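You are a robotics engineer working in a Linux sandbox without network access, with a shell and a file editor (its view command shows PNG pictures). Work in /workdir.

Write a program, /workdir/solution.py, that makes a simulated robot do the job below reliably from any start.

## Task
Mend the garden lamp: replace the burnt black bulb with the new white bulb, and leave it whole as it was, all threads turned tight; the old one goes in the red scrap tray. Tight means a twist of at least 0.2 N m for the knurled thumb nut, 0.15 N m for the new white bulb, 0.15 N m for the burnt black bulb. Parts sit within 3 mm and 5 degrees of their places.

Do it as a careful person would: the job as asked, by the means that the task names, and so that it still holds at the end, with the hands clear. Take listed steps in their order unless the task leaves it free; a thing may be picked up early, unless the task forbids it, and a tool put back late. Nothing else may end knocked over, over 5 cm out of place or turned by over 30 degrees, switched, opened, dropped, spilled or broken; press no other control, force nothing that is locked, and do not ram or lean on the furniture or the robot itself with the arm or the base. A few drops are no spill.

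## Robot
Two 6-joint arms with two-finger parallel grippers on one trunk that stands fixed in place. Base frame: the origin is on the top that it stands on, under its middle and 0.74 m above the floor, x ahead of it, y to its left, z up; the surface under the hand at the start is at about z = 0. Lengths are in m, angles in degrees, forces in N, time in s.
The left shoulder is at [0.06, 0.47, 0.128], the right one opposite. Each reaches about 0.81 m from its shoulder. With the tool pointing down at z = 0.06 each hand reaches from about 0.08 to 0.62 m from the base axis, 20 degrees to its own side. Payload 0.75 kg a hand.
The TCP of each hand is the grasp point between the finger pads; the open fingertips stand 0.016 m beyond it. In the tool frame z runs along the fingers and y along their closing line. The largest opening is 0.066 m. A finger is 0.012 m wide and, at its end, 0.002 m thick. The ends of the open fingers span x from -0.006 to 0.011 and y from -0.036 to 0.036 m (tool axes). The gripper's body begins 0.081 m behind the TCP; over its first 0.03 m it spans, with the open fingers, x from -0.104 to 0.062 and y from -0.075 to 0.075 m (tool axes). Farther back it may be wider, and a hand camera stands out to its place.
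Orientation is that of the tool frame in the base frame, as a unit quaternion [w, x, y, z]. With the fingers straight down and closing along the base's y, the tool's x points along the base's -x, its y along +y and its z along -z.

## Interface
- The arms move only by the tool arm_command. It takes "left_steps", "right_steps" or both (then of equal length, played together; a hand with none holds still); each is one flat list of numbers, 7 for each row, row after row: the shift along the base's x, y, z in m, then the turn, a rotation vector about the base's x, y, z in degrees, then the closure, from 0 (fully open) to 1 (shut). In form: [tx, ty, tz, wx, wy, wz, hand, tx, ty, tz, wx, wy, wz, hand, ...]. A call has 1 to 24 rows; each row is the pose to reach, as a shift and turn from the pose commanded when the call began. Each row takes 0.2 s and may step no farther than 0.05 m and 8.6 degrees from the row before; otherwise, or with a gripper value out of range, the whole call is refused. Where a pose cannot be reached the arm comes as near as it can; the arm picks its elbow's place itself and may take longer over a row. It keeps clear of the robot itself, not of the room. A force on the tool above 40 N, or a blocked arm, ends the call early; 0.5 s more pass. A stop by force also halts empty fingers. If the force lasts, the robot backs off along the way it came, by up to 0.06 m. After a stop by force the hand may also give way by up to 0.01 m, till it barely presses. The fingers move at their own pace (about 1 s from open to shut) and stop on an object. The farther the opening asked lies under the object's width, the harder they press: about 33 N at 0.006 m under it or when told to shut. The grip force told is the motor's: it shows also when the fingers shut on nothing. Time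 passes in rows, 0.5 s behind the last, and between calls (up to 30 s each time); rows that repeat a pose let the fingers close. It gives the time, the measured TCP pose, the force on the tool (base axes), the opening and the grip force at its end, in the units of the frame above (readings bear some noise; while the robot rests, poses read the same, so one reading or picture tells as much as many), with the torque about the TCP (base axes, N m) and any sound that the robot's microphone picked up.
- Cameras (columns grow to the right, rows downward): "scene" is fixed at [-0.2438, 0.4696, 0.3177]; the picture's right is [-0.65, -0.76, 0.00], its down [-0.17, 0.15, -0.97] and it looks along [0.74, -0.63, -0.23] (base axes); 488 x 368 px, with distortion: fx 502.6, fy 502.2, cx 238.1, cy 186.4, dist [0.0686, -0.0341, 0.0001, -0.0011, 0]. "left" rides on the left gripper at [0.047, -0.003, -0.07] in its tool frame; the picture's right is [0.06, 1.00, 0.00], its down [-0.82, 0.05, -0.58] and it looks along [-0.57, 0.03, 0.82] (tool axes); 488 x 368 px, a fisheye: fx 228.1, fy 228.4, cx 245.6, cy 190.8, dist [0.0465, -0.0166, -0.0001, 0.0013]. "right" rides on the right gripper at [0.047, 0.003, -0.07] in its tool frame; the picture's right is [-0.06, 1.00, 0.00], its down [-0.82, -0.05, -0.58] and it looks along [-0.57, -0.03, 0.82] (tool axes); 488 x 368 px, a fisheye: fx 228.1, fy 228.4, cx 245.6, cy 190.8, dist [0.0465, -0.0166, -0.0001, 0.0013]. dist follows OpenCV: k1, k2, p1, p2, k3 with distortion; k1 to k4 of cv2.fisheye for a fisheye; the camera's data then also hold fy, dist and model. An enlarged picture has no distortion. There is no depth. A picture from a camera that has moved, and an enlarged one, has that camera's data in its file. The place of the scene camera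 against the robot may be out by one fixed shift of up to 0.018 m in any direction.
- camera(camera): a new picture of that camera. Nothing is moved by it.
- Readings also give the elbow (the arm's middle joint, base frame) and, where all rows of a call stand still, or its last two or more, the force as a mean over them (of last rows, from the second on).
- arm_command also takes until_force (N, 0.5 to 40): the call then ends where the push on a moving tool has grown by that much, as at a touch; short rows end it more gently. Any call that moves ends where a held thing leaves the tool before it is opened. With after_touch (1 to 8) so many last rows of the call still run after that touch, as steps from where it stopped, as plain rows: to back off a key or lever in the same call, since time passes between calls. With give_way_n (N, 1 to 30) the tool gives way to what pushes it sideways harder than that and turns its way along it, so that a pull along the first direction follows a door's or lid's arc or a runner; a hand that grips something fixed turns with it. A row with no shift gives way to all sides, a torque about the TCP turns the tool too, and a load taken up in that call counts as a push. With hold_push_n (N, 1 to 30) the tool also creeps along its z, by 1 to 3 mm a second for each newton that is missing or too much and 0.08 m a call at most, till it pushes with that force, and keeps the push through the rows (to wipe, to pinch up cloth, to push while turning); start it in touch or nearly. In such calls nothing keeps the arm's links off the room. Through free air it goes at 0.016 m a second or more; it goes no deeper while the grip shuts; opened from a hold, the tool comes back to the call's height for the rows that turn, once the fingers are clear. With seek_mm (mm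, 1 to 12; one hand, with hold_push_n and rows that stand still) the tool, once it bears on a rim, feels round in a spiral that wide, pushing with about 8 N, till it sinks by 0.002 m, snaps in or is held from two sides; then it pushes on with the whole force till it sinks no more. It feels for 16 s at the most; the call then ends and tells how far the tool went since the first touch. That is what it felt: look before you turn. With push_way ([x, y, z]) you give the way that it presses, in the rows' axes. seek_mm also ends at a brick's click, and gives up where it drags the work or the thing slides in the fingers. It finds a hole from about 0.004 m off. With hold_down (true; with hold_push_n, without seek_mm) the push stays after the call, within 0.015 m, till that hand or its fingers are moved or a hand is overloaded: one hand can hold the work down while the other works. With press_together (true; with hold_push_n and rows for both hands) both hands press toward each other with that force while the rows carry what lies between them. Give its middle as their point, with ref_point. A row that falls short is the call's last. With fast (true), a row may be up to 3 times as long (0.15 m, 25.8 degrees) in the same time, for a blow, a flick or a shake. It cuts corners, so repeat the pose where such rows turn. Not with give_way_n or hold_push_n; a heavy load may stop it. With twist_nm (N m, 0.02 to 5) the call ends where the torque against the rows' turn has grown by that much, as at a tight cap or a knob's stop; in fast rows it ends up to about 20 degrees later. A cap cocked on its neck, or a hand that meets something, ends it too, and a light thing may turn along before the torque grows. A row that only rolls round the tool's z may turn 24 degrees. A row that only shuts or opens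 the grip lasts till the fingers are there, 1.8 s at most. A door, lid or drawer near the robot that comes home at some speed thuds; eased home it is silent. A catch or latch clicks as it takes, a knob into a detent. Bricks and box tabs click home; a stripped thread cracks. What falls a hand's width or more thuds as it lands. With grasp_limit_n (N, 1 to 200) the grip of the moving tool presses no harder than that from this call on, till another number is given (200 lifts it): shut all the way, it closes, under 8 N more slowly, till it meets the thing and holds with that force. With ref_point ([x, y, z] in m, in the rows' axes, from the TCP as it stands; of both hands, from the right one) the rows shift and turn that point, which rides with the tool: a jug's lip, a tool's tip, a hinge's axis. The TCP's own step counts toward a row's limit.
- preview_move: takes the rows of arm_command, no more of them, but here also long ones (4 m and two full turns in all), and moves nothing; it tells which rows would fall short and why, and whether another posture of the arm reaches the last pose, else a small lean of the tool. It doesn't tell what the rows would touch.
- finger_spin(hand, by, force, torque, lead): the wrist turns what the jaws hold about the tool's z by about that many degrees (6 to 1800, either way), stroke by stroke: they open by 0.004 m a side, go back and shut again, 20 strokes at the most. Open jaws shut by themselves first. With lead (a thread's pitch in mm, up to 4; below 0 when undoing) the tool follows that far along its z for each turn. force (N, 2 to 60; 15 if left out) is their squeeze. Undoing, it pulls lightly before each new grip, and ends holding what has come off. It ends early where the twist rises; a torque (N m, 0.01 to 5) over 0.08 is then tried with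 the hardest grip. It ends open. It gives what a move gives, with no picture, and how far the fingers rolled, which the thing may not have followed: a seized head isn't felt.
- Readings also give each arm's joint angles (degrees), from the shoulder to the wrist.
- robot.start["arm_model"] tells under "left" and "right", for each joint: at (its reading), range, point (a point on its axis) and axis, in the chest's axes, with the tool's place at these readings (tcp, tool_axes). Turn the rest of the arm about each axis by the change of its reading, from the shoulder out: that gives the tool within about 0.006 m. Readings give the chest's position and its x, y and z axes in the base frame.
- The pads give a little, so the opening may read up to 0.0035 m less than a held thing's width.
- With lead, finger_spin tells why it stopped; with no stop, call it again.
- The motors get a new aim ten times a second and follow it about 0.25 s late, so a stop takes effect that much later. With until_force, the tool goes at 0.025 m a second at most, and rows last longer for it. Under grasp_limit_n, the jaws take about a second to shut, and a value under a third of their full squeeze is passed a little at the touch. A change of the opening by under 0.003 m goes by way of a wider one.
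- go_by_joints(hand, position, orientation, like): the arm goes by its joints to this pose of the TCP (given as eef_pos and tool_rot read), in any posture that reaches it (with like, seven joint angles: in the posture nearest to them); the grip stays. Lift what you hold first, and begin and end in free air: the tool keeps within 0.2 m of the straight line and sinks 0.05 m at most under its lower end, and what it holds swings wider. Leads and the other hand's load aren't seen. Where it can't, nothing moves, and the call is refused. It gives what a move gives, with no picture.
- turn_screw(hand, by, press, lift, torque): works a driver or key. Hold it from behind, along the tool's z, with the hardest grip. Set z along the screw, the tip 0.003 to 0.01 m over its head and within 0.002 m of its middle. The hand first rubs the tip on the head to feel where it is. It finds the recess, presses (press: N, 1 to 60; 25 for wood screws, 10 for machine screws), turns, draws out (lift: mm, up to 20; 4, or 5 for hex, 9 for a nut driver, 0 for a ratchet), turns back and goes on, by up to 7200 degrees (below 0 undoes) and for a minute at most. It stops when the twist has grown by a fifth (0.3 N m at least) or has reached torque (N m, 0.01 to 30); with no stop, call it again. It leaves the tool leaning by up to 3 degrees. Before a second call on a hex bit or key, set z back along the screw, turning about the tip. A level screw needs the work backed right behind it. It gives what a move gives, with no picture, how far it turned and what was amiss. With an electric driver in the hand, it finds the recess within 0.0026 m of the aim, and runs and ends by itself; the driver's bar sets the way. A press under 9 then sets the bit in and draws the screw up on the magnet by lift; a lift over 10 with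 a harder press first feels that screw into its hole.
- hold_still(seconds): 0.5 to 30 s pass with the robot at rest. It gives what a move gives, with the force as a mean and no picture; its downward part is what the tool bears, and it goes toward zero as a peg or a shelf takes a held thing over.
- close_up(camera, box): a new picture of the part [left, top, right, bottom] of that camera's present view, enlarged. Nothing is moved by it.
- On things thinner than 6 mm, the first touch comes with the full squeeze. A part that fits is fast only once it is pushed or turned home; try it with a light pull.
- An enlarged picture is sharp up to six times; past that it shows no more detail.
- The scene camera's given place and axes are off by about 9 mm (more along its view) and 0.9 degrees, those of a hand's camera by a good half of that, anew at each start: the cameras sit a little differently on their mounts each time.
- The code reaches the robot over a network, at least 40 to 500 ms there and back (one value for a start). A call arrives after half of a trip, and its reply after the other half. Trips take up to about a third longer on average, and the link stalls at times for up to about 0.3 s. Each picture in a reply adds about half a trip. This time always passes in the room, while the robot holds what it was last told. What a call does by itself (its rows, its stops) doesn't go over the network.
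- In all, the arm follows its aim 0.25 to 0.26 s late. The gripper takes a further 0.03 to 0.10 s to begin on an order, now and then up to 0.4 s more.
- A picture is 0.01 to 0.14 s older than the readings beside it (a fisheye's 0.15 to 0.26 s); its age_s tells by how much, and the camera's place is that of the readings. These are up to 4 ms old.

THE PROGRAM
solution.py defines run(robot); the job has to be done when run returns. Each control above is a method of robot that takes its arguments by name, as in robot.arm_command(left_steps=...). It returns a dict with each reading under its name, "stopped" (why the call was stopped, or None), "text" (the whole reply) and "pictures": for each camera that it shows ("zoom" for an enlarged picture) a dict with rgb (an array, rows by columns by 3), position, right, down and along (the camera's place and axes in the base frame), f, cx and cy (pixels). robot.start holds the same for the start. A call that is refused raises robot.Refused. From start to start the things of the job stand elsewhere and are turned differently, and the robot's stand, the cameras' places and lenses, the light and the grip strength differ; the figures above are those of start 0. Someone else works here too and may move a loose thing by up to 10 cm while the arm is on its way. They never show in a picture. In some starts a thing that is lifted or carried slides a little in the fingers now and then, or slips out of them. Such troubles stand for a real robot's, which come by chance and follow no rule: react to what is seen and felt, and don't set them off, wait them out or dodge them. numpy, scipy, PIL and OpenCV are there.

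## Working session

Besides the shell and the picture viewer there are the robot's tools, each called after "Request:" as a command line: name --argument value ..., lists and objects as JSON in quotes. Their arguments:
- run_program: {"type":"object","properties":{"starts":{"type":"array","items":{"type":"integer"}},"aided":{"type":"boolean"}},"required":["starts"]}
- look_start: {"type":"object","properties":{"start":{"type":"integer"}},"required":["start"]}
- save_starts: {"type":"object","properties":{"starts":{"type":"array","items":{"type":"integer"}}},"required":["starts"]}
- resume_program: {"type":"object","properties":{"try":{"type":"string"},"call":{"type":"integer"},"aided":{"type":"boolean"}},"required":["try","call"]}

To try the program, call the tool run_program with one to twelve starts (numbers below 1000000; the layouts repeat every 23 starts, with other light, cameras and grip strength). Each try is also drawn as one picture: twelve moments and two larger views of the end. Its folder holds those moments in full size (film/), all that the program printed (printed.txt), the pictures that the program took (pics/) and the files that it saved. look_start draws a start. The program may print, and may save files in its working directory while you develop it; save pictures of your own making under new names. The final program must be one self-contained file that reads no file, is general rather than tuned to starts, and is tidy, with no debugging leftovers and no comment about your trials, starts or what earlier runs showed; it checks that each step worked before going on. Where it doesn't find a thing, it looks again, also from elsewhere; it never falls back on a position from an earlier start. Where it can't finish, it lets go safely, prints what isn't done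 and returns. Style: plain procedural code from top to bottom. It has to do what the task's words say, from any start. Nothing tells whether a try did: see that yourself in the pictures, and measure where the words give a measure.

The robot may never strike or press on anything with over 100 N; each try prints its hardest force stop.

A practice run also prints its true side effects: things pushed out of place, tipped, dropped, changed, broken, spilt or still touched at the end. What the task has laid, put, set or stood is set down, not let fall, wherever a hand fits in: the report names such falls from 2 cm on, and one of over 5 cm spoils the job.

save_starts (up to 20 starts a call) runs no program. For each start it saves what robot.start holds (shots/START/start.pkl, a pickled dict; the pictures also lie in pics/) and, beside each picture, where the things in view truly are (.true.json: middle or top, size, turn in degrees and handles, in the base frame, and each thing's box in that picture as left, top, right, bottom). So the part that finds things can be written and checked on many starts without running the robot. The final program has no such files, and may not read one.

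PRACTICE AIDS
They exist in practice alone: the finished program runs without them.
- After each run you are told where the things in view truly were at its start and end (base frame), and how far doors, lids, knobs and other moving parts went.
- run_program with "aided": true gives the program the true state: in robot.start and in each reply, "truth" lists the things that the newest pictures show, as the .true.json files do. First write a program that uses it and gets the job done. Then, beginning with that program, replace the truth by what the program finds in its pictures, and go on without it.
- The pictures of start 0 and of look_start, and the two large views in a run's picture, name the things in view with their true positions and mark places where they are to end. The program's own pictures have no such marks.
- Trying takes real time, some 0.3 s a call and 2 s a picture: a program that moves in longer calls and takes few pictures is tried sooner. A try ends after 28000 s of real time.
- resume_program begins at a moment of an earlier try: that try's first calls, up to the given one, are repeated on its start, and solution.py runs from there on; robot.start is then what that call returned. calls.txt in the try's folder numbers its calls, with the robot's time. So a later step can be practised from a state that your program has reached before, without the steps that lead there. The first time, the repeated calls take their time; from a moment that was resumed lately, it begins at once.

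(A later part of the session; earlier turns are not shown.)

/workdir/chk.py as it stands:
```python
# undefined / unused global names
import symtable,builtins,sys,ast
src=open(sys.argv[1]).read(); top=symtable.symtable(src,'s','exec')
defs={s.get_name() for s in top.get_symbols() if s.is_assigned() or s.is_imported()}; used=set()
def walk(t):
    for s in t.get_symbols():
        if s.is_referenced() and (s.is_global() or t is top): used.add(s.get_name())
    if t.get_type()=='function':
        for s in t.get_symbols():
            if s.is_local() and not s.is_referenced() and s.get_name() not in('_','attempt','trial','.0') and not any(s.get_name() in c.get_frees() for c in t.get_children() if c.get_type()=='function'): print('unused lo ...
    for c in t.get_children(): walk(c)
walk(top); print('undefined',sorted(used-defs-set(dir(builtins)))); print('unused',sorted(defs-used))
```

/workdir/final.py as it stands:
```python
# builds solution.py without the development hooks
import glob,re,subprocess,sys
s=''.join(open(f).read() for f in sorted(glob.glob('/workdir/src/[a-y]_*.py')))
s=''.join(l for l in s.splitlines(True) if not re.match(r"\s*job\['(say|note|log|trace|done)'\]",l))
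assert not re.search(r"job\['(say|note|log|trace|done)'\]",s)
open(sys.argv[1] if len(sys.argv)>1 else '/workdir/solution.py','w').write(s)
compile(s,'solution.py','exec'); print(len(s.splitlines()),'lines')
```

```bash
cd /workdir && python3 final.py && python3 final.py /tmp/all.py; python3 chk.py /tmp/all.py | tail -2; wc solution.py; cmp solution.py /tmp/all.py && echo same; ls runs | tail -5
```

```text
1764 lines
1764 lines
undefined []
unused ['run', 'set_aside']
 1764 11500 83768 solution.py
same
039_start118
039_start119
039_start120
039_start121
039_start122
```

Request:
run_program --starts '[300,301,302,303,304,305,306,307,308,309,310,311]'

```text
start 300: the program ran to its end; ended at 1357 s after 766 calls; force stops 0; side effects: none; picture: runs/040_start300/film.png
truly, at the start (base frame, m): cast lamp body middle [0.238, -0.014, 0.024], turned -114.0 degrees; lamp glass middle [0.232, -0.012, 0.064], turned -114.0 degrees; wire lamp guard middle [0.232, -0.012, 0.078], turned -114.0 degrees; new white bulb middle [0.405, -0.007, 0.038], turned -73.0 degrees; knurled thumb nut middle [0.259, 0.048, 0.04], turned -114.0 degrees; knurled thumb nut middle [0.205, -0.072, 0.04], turned -114.0 degrees; burnt black bulb middle [0.232, -0.012, 0.059], turned -114.0 degrees; red scrap tray top [0.32, -0.32, 0.004], turned -90.0 degrees; bulb block middle [0.33, 0.195, 0.014], turned -90.0 degrees; leaflet middle [0.579, 0.054, 0.133], turned -83.0 degrees; red scrap tray middle [0.32, -0.32, 0.015], turned -90.0 degrees; blue cartridge fuse middle [0.38, 0.372, 0.03], turned -90.0 degrees; green cartridge fuse middle [0.38, 0.413, 0.03], turned -90.0 degrees; porcelain screw cap middle [0.293, 0.443, 0.019], turned -90.0 degrees; grey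 cartridge fuse middle [0.38, 0.454, 0.03], turned -90.0 degrees; fuse rack middle [0.38, 0.454, 0.015], turned -90.0 degrees
truly, at the end (base frame, m): cast lamp body middle [0.24, -0.016, 0.024], turned -118.0 degrees; lamp glass middle [0.234, -0.014, 0.064], turned -116.0 degrees; wire lamp guard middle [0.234, -0.015, 0.078], turned -118.0 degrees; new white bulb middle [0.234, -0.014, 0.059], turned 155.0 degrees; knurled thumb nut middle [0.264, 0.045, 0.041], turned 163.0 degrees; knurled thumb nut middle [0.203, -0.072, 0.04], turned 34.0 degrees; burnt black bulb middle [0.333, -0.334, 0.023], turned -6.0 degrees; red scrap tray top [0.32, -0.32, 0.004], turned -90.0 degrees; red scrap tray middle [0.32, -0.32, 0.015], turned -90.0 degrees; bulb block middle [0.33, 0.195, 0.014], turned -90.0 degrees; grey wash tub middle [0.195, -0.805, 0.023], turned -90.0 degrees
The lamp is mended.

start 301: the program ran to its end; ended at 725 s after 412 calls; force stops 0; side effects: none; picture: runs/040_start301/film.png
truly, at the start (base frame, m): cast lamp body middle [0.234, -0.081, 0.024], turned -84.0 degrees; lamp glass middle [0.228, -0.082, 0.064], turned -84.0 degrees; wire lamp guard middle [0.228, -0.082, 0.078], turned -84.0 degrees; new white bulb middle [0.362, -0.05, 0.038], turned -39.0 degrees; knurled thumb nut middle [0.221, -0.017, 0.04], turned -84.0 degrees; knurled thumb nut middle [0.234, -0.148, 0.04], turned -84.0 degrees; burnt black bulb middle [0.228, -0.082, 0.059], turned -84.0 degrees; red scrap tray top [0.32, -0.32, 0.004], turned -90.0 degrees; bulb block middle [0.33, 0.195, 0.014], turned -90.0 degrees; red scrap tray middle [0.32, -0.32, 0.015], turned -90.0 degrees; leaflet middle [0.552, -0.102, 0.133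], turned -83.0 degrees; blue cartridge fuse middle [0.38, 0.372, 0.03], turned -90.0 degrees
truly, at the end (base frame, m): cast lamp body middle [0.234, -0.081, 0.024], turned -84.0 degrees; lamp glass middle [0.096, -0.158, 0.043], turned -69.0 degrees; wire lamp guard middle [0.512, -0.445, 0.049], turned -87.0 degrees; new white bulb middle [0.369, -0.146, 0.038], turned -39.0 degrees; knurled thumb nut middle [0.288, 0.075, 0.008], turned -156.0 degrees; knurled thumb nut middle [0.18, -0.218, 0.008], turned -44.0 degrees; burnt black bulb middle [0.336, -0.338, 0.023], turned -53.0 degrees; red scrap tray top [0.32, -0.32, 0.004], turned -90.0 degrees; porcelain screw cap middle [0.293, 0.443, 0.019], turned -90.0 degrees; porcelain screw cap middle [0.225, 0.477, 0.019], turned -90.0 degrees; porcelain screw cap middle [0.293, 0.511, 0.019], turned -90.0 degrees; grey cartridge fuse middle [0.38, 0.454, 0.03], turned -90.0 degrees; green cartridge fuse middle [0.38, 0.413, 0.03], turned -90.0 degrees; porcelain screw cap middle [0.225, 0.545, 0.019], turned -90.0 degrees; yellow cartridge fuse middle [0.38, 0.495, 0.03], turned -90.0 degrees; blue cartridge fuse middle [0.38, 0.372, 0.03], turned -90.0 degrees
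Trouble while trying to put the new bulb in: the new bulb has fallen
Trouble while trying to put the new bulb in: the right arm finds no clear way
Trouble while trying to put the new bulb in: the right arm finds no clear way
Trouble while trying to put the new bulb in: the right arm finds no clear way
Trouble while trying to put the new bulb in: the right arm finds no clear way
Trouble while trying to put the new bulb in: the right arm finds no clear way
Not done: put the new bulb in; tighten the new bulb; put the glass on; put the guard on; put the nut a on; put the nut b on; tighten the nut b; tighten the nut a; take the hands away

start 302: the program ran to its end; ended at 1298 s after 808 calls; force stops 0; side effects: none; picture: runs/040_start302/film.png
truly, at the start (base frame, m): cast lamp body middle [0.264, -0.105, 0.024], turned -162.0 degrees; lamp glass middle [0.261, -0.099, 0.064], turned -162.0 degrees; wire lamp guard middle [0.261, -0.099, 0.078], turned -162.0 degrees; new white bulb middle [0.251, 0.077, 0.038], turned 99.0 degrees; knurled thumb nut middle [0.324, -0.078, 0.04], turned -162.0 degrees; knurled thumb nut middle [0.198, -0.12, 0.04], turned -162.0 degrees; burnt black bulb middle [0.261, -0.099, 0.059], turned -162.0 degrees; red scrap tray top [0.32, -0.37, 0.004], turned -90.0 degrees; red cartridge fuse middle [0.38, 0.486, 0.03], turned -90.0 degrees; yellow cartridge fuse middle [0.38, 0.445, 0.03], turned -90.0 degrees; grey cartridge fuse middle [0.38, 0.404, 0.03], turned -90.0 degrees; fuse rack middle [0.38, 0.404, 0.015], turned -90.0 degrees; green cartridge fuse middle [0.38, 0.363, 0.03], turned -90.0 degrees; porcelain screw cap middle [0.293, 0.461, 0.019], turned -90.0 degrees; porcelain screw cap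 middle [0.293, 0.393, 0.019], turned -90.0 degrees; blue cartridge fuse middle [0.38, 0.322, 0.03], turned -90.0 degrees
truly, at the end (base frame, m): cast lamp body middle [0.263, -0.112, 0.024], turned -169.0 degrees; lamp glass middle [0.261, -0.107, 0.064], turned -174.0 degrees; wire lamp guard middle [0.26, -0.107, 0.078], turned -170.0 degrees; new white bulb middle [0.261, -0.106, 0.059], turned -111.0 degrees; knurled thumb nut middle [0.326, -0.094, 0.041], turned 107.0 degrees; knurled thumb nut middle [0.196, -0.118, 0.04], turned 142.0 degrees; burnt black bulb middle [0.302, -0.391, 0.023], turned 92.0 degrees; red scrap tray top [0.32, -0.37, 0.004], turned -90.0 degrees; porcelain screw cap middle [0.293, 0.461, 0.019], turned -90.0 degrees; porcelain screw cap middle [0.225, 0.427, 0.019], turned -90.0 degrees; porcelain screw cap middle [0.293, 0.393, 0.019], turned -90.0 degrees; porcelain screw cap middle [0.225, 0.495, 0.019], turned -90.0 degrees; yellow cartridge fuse middle [0.38, 0.445, 0.03], turned -90.0 degrees; grey cartridge fuse middle [0.38, 0.404, 0.03], turned -90.0 degrees; red cartridge fuse middle [0.38, 0.486, 0.03], turned -90.0 degrees; red scrap tray middle [0.32, -0.37, 0.015], turned -90.0 degrees
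The lamp is mended.

start 303: the program ran to its end; ended at 1522 s after 795 calls; force stops 0; side effects: none; picture: runs/040_start303/film.png
truly, at the start (base frame, m): cast lamp body middle [0.314, -0.093, 0.024], turned -70.0 degrees; lamp glass middle [0.308, -0.096, 0.064], turned -70.0 degrees; wire lamp guard middle [0.308, -0.096, 0.078], turned -70.0 degrees; new white bulb middle [0.487, 0.094, 0.038], turned 47.0 degrees; knurled thumb nut middle [0.286, -0.034, 0.04], turned -70.0 degrees; knurled thumb nut middle [0.331, -0.158, 0.04], turned -70.0 degrees; burnt black bulb middle [0.308, -0.096, 0.059], turned -70.0 degrees; red scrap tray top [0.32, -0.32, 0.004], turned -90.0 degrees; red scrap tray middle [0.32, -0.32, 0.015], turned -90.0 degrees; bulb block middle [0.33, 0.195, 0.014], turned -90.0 degrees; leaflet middle [0.59, -0.169, 0.133], turned -93.0 degrees; blue cartridge fuse middle [0.38, 0.372, 0.03], turned -90.0 degrees
truly, at the end (base frame, m): cast lamp body middle [0.315, -0.097, 0.024], turned -72.0 degrees; lamp glass middle [0.308, -0.1, 0.064], turned -75.0 degrees; wire lamp guard middle [0.308, -0.098, 0.078], turned -72.0 degrees; new white bulb middle [0.309, -0.099, 0.059], turned -157.0 degrees; knurled thumb nut middle [0.289, -0.036, 0.04], turned -37.0 degrees; knurled thumb nut middle [0.329, -0.162, 0.041], turned 2.0 degrees; burnt black bulb middle [0.313, -0.321, 0.023], turned -12.0 degrees; red scrap tray top [0.32, -0.32, 0.004], turned -90.0 degrees; porcelain screw cap middle [0.293, 0.443, 0.019], turned -90.0 degrees; porcelain screw cap middle [0.225, 0.477, 0.019], turned -90.0 degrees; porcelain screw cap middle [0.293, 0.511, 0.019], turned -90.0 degrees; green cartridge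 fuse middle [0.38, 0.413, 0.03], turned -90.0 degrees; porcelain screw cap middle [0.225, 0.545, 0.019], turned -90.0 degrees; blue cartridge fuse middle [0.38, 0.372, 0.03], turned -90.0 degrees; fuse rack middle [0.38, 0.454, 0.015], turned -90.0 degrees; red scrap tray middle [0.32, -0.32, 0.015], turned -90.0 degrees
The lamp is mended.

start 304: the program ran to its end; ended at 1394 s after 790 calls; force stops 0; side effects: none; picture: runs/040_start304/film.png
truly, at the start (base frame, m): cast lamp body middle [0.314, -0.004, 0.024], turned -82.0 degrees; lamp glass middle [0.307, -0.005, 0.064], turned -82.0 degrees; wire lamp guard middle [0.307, -0.005, 0.078], turned -82.0 degrees; new white bulb middle [0.258, 0.205, 0.038], turned 78.0 degrees; knurled thumb nut middle [0.298, 0.06, 0.04], turned -82.0 degrees; knurled thumb nut middle [0.317, -0.071, 0.04], turned -82.0 degrees; burnt black bulb middle [0.307, -0.005, 0.059], turned -82.0 degrees; red scrap tray top [0.32, -0.32, 0.004], turned -90.0 degrees; red scrap tray middle [0.32, -0.32, 0.015], turned -90.0 degrees; bulb block middle [0.313, 0.22, 0.014], turned -111.0 degrees; leaflet middle [0.622, -0.083, 0.133], turned -87.0 degrees; blue cartridge fuse middle [0.38, 0.372, 0.03], turned -90.0 degrees; green cartridge fuse middle [0.38, 0.413, 0.03], turned -90.0 degrees; porcelain screw cap middle [0.293, 0.443, 0.019], turned -90.0 degrees; grey cartridge fuse middle [0.38, 0.454, 0.03], turned -90.0 degrees; fuse rack middle [0.38, 0.454, 0.015], turned -90.0 degrees
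truly, at the end (base frame, m): cast lamp body middle [0.309, -0.003, 0.024], turned -86.0 degrees; lamp glass middle [0.302, -0.005, 0.064], turned -86.0 degrees; wire lamp guard middle [0.301, -0.003, 0.078], turned -86.0 degrees; new white bulb middle [0.302, -0.004, 0.059], turned -126.0 degrees; knurled thumb nut middle [0.298, 0.062, 0.04], turned 151.0 degrees; knurled thumb nut middle [0.307, -0.07, 0.041], turned 37.0 degrees; burnt black bulb middle [0.318, -0.337, 0.023], turned 7.0 degrees; red scrap tray top [0.32, -0.32, 0.004], turned -90.0 degrees; red scrap tray middle [0.32, -0.32, 0.015], turned -90.0 degrees; bulb block middle [0.313, 0.22, 0.014], turned -111.0 degrees; grey wash tub middle [0.195, -0.805, 0.023], turned -90.0 degrees
The lamp is mended.

start 305: the program ran to its end; ended at 1395 s after 778 calls; force stops 0; side effects: none; picture: runs/040_start305/film.png
truly, at the start (base frame, m): cast lamp body middle [0.318, -0.13, 0.024], turned -88.0 degrees; lamp glass middle [0.311, -0.131, 0.064], turned -88.0 degrees; wire lamp guard middle [0.311, -0.131, 0.078], turned -88.0 degrees; new white bulb middle [0.458, 0.14, 0.038], turned 96.0 degrees; knurled thumb nut middle [0.309, -0.065, 0.04], turned -88.0 degrees; knurled thumb nut middle [0.313, -0.197, 0.04], turned -88.0 degrees; burnt black bulb middle [0.311, -0.131, 0.059], turned -88.0 degrees; red scrap tray top [0.32, -0.32, 0.004], turned -90.0 degrees; grey cartridge fuse middle [0.38, 0.454, 0.03], turned -90.0 degrees; yellow cartridge fuse middle [0.38, 0.495, 0.03], turned -90.0 degrees; green cartridge fuse middle [0.38, 0.413, 0.03], turned -90.0 degrees; red cartridge fuse middle [0.38, 0.536, 0.03], turned -90.0 degrees; fuse rack middle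 [0.38, 0.454, 0.015], turned -90.0 degrees; blue cartridge fuse middle [0.38, 0.372, 0.03], turned -90.0 degrees; porcelain screw cap middle [0.293, 0.443, 0.019], turned -90.0 degrees; porcelain screw cap middle [0.293, 0.511, 0.019], turned -90.0 degrees
truly, at the end (base frame, m): cast lamp body middle [0.314, -0.134, 0.024], turned -86.0 degrees; lamp glass middle [0.307, -0.135, 0.064], turned -87.0 degrees; wire lamp guard middle [0.307, -0.134, 0.078], turned -87.0 degrees; new white bulb middle [0.308, -0.135, 0.059], turned -137.0 degrees; knurled thumb nut middle [0.304, -0.069, 0.04], turned -150.0 degrees; knurled thumb nut middle [0.312, -0.201, 0.041], turned 106.0 degrees; burnt black bulb middle [0.323, -0.321, 0.023], turned -120.0 degrees; red scrap tray top [0.32, -0.32, 0.004], turned -90.0 degrees; porcelain screw cap middle [0.293, 0.443, 0.019], turned -90.0 degrees; porcelain screw cap middle [0.225, 0.477, 0.019], turned -90.0 degrees; porcelain screw cap middle [0.293, 0.511, 0.019], turned -90.0 degrees; grey cartridge fuse middle [0.38, 0.454, 0.03], turned -90.0 degrees; green cartridge fuse middle [0.38, 0.413, 0.03], turned -90.0 degrees; yellow cartridge fuse middle [0.38, 0.495, 0.03], turned -90.0 degrees; porcelain screw cap middle [0.225, 0.545, 0.019], turned -90.0 degrees; blue cartridge fuse middle [0.38, 0.372, 0.03], turned -90.0 degrees
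The lamp is mended.

start 306: the program ran to its end; ended at 1227 s after 762 calls; force stops 0; side effects: none; picture: runs/040_start306/film.png
truly, at the start (base frame, m): cast lamp body middle [0.37, -0.106, 0.024], turned -94.0 degrees; lamp glass middle [0.364, -0.106, 0.064], turned -94.0 degrees; wire lamp guard middle [0.364, -0.106, 0.078], turned -94.0 degrees; new white bulb middle [0.24, 0.02, 0.038], turned 35.0 degrees; knurled thumb nut middle [0.369, -0.04, 0.04], turned -94.0 degrees; knurled thumb nut middle [0.359, -0.172, 0.04], turned -94.0 degrees; burnt black bulb middle [0.364, -0.106, 0.059], turned -94.0 degrees; red scrap tray top [0.32, -0.37, 0.004], turned -90.0 degrees; bulb block middle [0.33, 0.145, 0.014], turned -90.0 degrees; red scrap tray middle [0.32, -0.37, 0.015], turned -90.0 degrees; blue cartridge fuse middle [0.38, 0.322, 0.03], turned -90.0 degrees; leaflet middle [0.583, -0.217, 0.133], turned -78.0 degrees; green cartridge fuse middle [0.38, 0.363, 0.03], turned -90.0 degrees; porcelain screw cap middle [0.293, 0.393, 0.019], turned -90.0 degrees; grey cartridge fuse middle [0.38, 0.404, 0.03], turned -90.0 degrees; fuse rack middle [0.38, 0.404, 0.015], turned -90.0 degrees
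truly, at the end (base frame, m): cast lamp body middle [0.366, -0.107, 0.024], turned -94.0 degrees; lamp glass middle [0.36, -0.106, 0.064], turned -95.0 degrees; wire lamp guard middle [0.36, -0.108, 0.078], turned -95.0 degrees; new white bulb middle [0.36, -0.107, 0.059], turned -164.0 degrees; knurled thumb nut middle [0.365, -0.041, 0.041], turned -59.0 degrees; knurled thumb nut middle [0.355, -0.173, 0.04], turned 94.0 degrees; burnt black bulb middle [0.319, -0.375, 0.023], turned -141.0 degrees; red scrap tray top [0.32, -0.37, 0.004], turned -90.0 degrees; porcelain screw cap middle [0.293, 0.461, 0.019], turned -90.0 degrees; porcelain screw cap middle [0.225, 0.427, 0.019], turned -90.0 degrees; porcelain screw cap middle [0.293, 0.393, 0.019], turned -90.0 degrees; porcelain screw cap middle [0.225, 0.495, 0.019], turned -90.0 degrees; yellow cartridge fuse middle [0.38, 0.445, 0.03], turned -90.0 degrees; grey cartridge fuse middle [0.38, 0.404, 0.03], turned -90.0 degrees; red cartridge fuse middle [0.38, 0.486, 0.03], turned -90.0 degrees; red scrap tray middle [0.32, -0.37, 0.015], turned -90.0 degrees
The lamp is mended.

start 307: the program ran to its end; ended at 1397 s after 814 calls; force stops 0; side effects: none; picture: runs/040_start307/film.png
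truly, at the start (base frame, m): cast lamp body middle [0.331, -0.1, 0.024], turned -121.0 degrees; lamp glass middle [0.326, -0.097, 0.064], turned -121.0 degrees; wire lamp guard middle [0.326, -0.097, 0.078], turned -121.0 degrees; new white bulb middle [0.41, 0.098, 0.038], turned -38.0 degrees; knurled thumb nut middle [0.36, -0.041, 0.04], turned -121.0 degrees; knurled thumb nut middle [0.291, -0.154, 0.04], turned -121.0 degrees; burnt black bulb middle [0.326, -0.097, 0.059], turned -121.0 degrees; red scrap tray top [0.32, -0.37, 0.004], turned -90.0 degrees; bulb block middle [0.33, 0.145, 0.014], turned -90.0 degrees; red scrap tray middle [0.32, -0.37, 0.015], turned -90.0 degrees; leaflet middle [0.605, -0.034, 0.133], turned -89.0 degrees; blue cartridge fuse middle [0.38, 0.322, 0.03], turned -90.0 degrees; green cartridge fuse middle [0.38, 0.363, 0.03], turned -90.0 degrees; porcelain screw cap middle [0.293, 0.393, 0.019], turned -90.0 degrees; grey cartridge fuse middle [0.38, 0.404, 0.03], turned -90.0 degrees
truly, at the end (base frame, m): cast lamp body middle [0.332, -0.104, 0.024], turned -126.0 degrees; lamp glass middle [0.326, -0.101, 0.064], turned -127.0 degrees; wire lamp guard middle [0.326, -0.102, 0.078], turned -126.0 degrees; new white bulb middle [0.326, -0.101, 0.059], turned 91.0 degrees; knurled thumb nut middle [0.365, -0.048, 0.041], turned -49.0 degrees; knurled thumb nut middle [0.287, -0.155, 0.04], turned 127.0 degrees; burnt black bulb middle [0.319, -0.388, 0.023], turned -10.0 degrees; red scrap tray top [0.32, -0.37, 0.004], turned -90.0 degrees; red scrap tray middle [0.32, -0.37, 0.015], turned -90.0 degrees; bulb block middle [0.33, 0.145, 0.014], turned -90.0 degrees
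The lamp is mended.

start 308: the program ran to its end; ended at 1413 s after 829 calls; force stops 0; side effects: none; picture: runs/040_start308/film.png
truly, at the start (base frame, m): cast lamp body middle [0.307, -0.108, 0.024], turned -113.0 degrees; lamp glass middle [0.3, -0.106, 0.064], turned -113.0 degrees; wire lamp guard middle [0.3, -0.106, 0.078], turned -113.0 degrees; new white bulb middle [0.162, -0.005, 0.038], turned -98.0 degrees; knurled thumb nut middle [0.326, -0.045, 0.04], turned -113.0 degrees; knurled thumb nut middle [0.274, -0.167, 0.04], turned -113.0 degrees; burnt black bulb middle [0.3, -0.106, 0.059], turned -113.0 degrees; red scrap tray top [0.32, -0.37, 0.004], turned -90.0 degrees; bulb block middle [0.33, 0.145, 0.014], turned -90.0 degrees; leaflet middle [0.513, -0.106, 0.133], turned -89.0 degrees; red scrap tray middle [0.32, -0.37, 0.015], turned -90.0 degrees; blue cartridge fuse middle [0.38, 0.322, 0.03], turned -90.0 degrees; green cartridge fuse middle [0.38, 0.363, 0.03], turned -90.0 degrees; porcelain screw cap middle [0.293, 0.393, 0.019], turned -90.0 degrees; grey cartridge fuse middle [0.38, 0.404, 0.03], turned -90.0 degrees
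truly, at the end (base frame, m): cast lamp body middle [0.305, -0.109, 0.024], turned -116.0 degrees; lamp glass middle [0.298, -0.107, 0.064], turned -118.0 degrees; wire lamp guard middle [0.299, -0.108, 0.078], turned -116.0 degrees; new white bulb middle [0.298, -0.107, 0.059], turned 59.0 degrees; knurled thumb nut middle [0.328, -0.048, 0.041], turned 115.0 degrees; knurled thumb nut middle [0.269, -0.166, 0.04], turned 121.0 degrees; burnt black bulb middle [0.315, -0.375, 0.023], turned -120.0 degrees; red scrap tray top [0.32, -0.37, 0.004], turned -90.0 degrees; porcelain screw cap middle [0.293, 0.461, 0.019], turned -90.0 degrees; porcelain screw cap middle [0.293, 0.393, 0.019], turned -90.0 degrees; porcelain screw cap middle [0.225, 0.427, 0.019], turned -90.0 degrees; porcelain screw cap middle [0.225, 0.495, 0.019], turned -90.0 degrees; yellow cartridge fuse middle [0.38, 0.445, 0.03], turned -90.0 degrees; grey cartridge fuse middle [0.38, 0.404, 0.03], turned -90.0 degrees; red cartridge fuse middle [0.38, 0.486, 0.03], turned -90.0 degrees; red scrap tray middle [0.32, -0.37, 0.015], turned -90.0 degrees
Trouble while trying to put the glass on: the right arm was stopped on its way
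The lamp is mended.

start 309: the program ran to its end; ended at 1446 s after 830 calls; force stops 0; side effects: none; picture: runs/040_start309/film.png
truly, at the start (base frame, m): cast lamp body middle [0.327, -0.083, 0.024], turned -93.0 degrees; lamp glass middle [0.321, -0.083, 0.064], turned -93.0 degrees; wire lamp guard middle [0.321, -0.083, 0.078], turned -93.0 degrees; new white bulb middle [0.255, 0.126, 0.038], turned 98.0 degrees; knurled thumb nut middle [0.325, -0.017, 0.04], turned -93.0 degrees; knurled thumb nut middle [0.317, -0.149, 0.04], turned -93.0 degrees; burnt black bulb middle [0.321, -0.083, 0.059], turned -93.0 degrees; red scrap tray top [0.32, -0.27, 0.004], turned -90.0 degrees; red scrap tray middle [0.32, -0.27, 0.015], turned -90.0 degrees; bulb block middle [0.33, 0.245, 0.014], turned -90.0 degrees; leaflet middle [0.613, 0.102, 0.133], turned -91.0 degrees
truly, at the end (base frame, m): cast lamp body middle [0.318, -0.087, 0.024], turned -101.0 degrees; lamp glass middle [0.312, -0.087, 0.064], turned -103.0 degrees; wire lamp guard middle [0.312, -0.088, 0.078], turned -101.0 degrees; new white bulb middle [0.312, -0.087, 0.059], turned -97.0 degrees; knurled thumb nut middle [0.324, -0.022, 0.041], turned -97.0 degrees; knurled thumb nut middle [0.299, -0.152, 0.04], turned 107.0 degrees; burnt black bulb middle [0.318, -0.289, 0.023], turned 4.0 degrees; red scrap tray top [0.32, -0.27, 0.004], turned -90.0 degrees; porcelain screw cap middle [0.293, 0.493, 0.019], turned -90.0 degrees; porcelain screw cap middle [0.225, 0.527, 0.019], turned -90.0 degrees; blue cartridge fuse middle [0.38, 0.422, 0.03], turned -90.0 degrees; green cartridge fuse middle [0.38, 0.463, 0.03], turned -90.0 degrees; grey cartridge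 fuse middle [0.38, 0.504, 0.03], turned -90.0 degrees; porcelain screw cap middle [0.293, 0.561, 0.019], turned -90.0 degrees; yellow cartridge fuse middle [0.38, 0.545, 0.03], turned -90.0 degrees; fuse rack middle [0.38, 0.504, 0.015], turned -90.0 degrees
The lamp is mended.

start 310: the program ran to its end; ended at 1283 s after 809 calls; force stops 0; side effects: none; picture: runs/040_start310/film.png
truly, at the start (base frame, m): cast lamp body middle [0.351, -0.029, 0.024], turned -56.0 degrees; lamp glass middle [0.346, -0.034, 0.064], turned -56.0 degrees; wire lamp guard middle [0.346, -0.034, 0.078], turned -56.0 degrees; new white bulb middle [0.248, 0.129, 0.038], turned -29.0 degrees; knurled thumb nut middle [0.309, 0.021, 0.04], turned -56.0 degrees; knurled thumb nut middle [0.383, -0.088, 0.04], turned -56.0 degrees; burnt black bulb middle [0.346, -0.034, 0.059], turned -56.0 degrees; red scrap tray top [0.32, -0.32, 0.004], turned -90.0 degrees; bulb block middle [0.33, 0.195, 0.014], turned -90.0 degrees; red scrap tray middle [0.32, -0.32, 0.015], turned -90.0 degrees; leaflet middle [0.597, 0.013, 0.133], turned -90.0 degrees; blue cartridge fuse middle [0.38, 0.372, 0.03], turned -90.0 degrees; green cartridge fuse middle [0.38, 0.413, 0.03], turned -90.0 degrees; porcelain screw cap middle [0.293, 0.443, 0.019], turned -90.0 degrees; grey cartridge fuse middle [0.38, 0.454, 0.03], turned -90.0 degrees; fuse rack middle [0.38, 0.454, 0.015], turned -90.0 degrees
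truly, at the end (base frame, m): cast lamp body middle [0.348, -0.034, 0.024], turned -61.0 degrees; lamp glass middle [0.343, -0.037, 0.064], turned -62.0 degrees; wire lamp guard middle [0.341, -0.037, 0.078], turned -61.0 degrees; new white bulb middle [0.342, -0.038, 0.059], turned 95.0 degrees; knurled thumb nut middle [0.31, 0.02, 0.04], turned 99.0 degrees; knurled thumb nut middle [0.374, -0.096, 0.041], turned 120.0 degrees; burnt black bulb middle [0.317, -0.333, 0.023], turned 91.0 degrees; red scrap tray top [0.32, -0.32, 0.004], turned -90.0 degrees; porcelain screw cap middle [0.293, 0.443, 0.019], turned -90.0 degrees; porcelain screw cap middle [0.225, 0.477, 0.019], turned -90.0 degrees; porcelain screw cap middle [0.293, 0.511, 0.019], turned -90.0 degrees; grey cartridge fuse middle [0.38, 0.454, 0.03], turned -90.0 degrees; green cartridge fuse middle [0.38, 0.413, 0.03], turned -90.0 degrees; yellow cartridge fuse middle [0.38, 0.495, 0.03], turned -90.0 degrees; porcelain screw cap middle [0.225, 0.545, 0.019], turned -90.0 degrees; blue cartridge fuse middle [0.38, 0.372, 0.03], turned -90.0 degrees
The lamp is mended.

start 311: the program ran to its end; ended at 1311 s after 788 calls; force stops 0; side effects: none; picture: runs/040_start311/film.png
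truly, at the start (base frame, m): cast lamp body middle [0.32, -0.082, 0.024], turned -136.0 degrees; lamp glass middle [0.315, -0.078, 0.064], turned -136.0 degrees; wire lamp guard middle [0.315, -0.078, 0.078], turned -136.0 degrees; new white bulb middle [0.408, 0.09, 0.038], turned -37.0 degrees; knurled thumb nut middle [0.362, -0.033, 0.04], turned -136.0 degrees; knurled thumb nut middle [0.267, -0.124, 0.04], turned -136.0 degrees; burnt black bulb middle [0.315, -0.078, 0.059], turned -136.0 degrees; red scrap tray top [0.32, -0.32, 0.004], turned -90.0 degrees; bulb block middle [0.33, 0.195, 0.014], turned -90.0 degrees; red scrap tray middle [0.32, -0.32, 0.015], turned -90.0 degrees; leaflet middle [0.627, 0.02, 0.133], turned -91.0 degrees; blue cartridge fuse middle [0.38, 0.372, 0.03], turned -90.0 degrees
truly, at the end (base frame, m): cast lamp body middle [0.321, -0.089, 0.024], turned -143.0 degrees; lamp glass middle [0.317, -0.085, 0.064], turned -152.0 degrees; wire lamp guard middle [0.316, -0.086, 0.078], turned -143.0 degrees; new white bulb middle [0.317, -0.085, 0.059], turned 125.0 degrees; knurled thumb nut middle [0.369, -0.045, 0.041], turned 67.0 degrees; knurled thumb nut middle [0.264, -0.124, 0.04], turned 45.0 degrees; burnt black bulb middle [0.318, -0.338, 0.023], turned 3.0 degrees; red scrap tray top [0.32, -0.32, 0.004], turned -90.0 degrees; red scrap tray middle [0.32, -0.32, 0.015], turned -90.0 degrees; bulb block middle [0.33, 0.195, 0.014], turned -90.0 degrees; grey wash tub middle [0.195, -0.805, 0.023], turned -90.0 degrees
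The lamp is mended.
```

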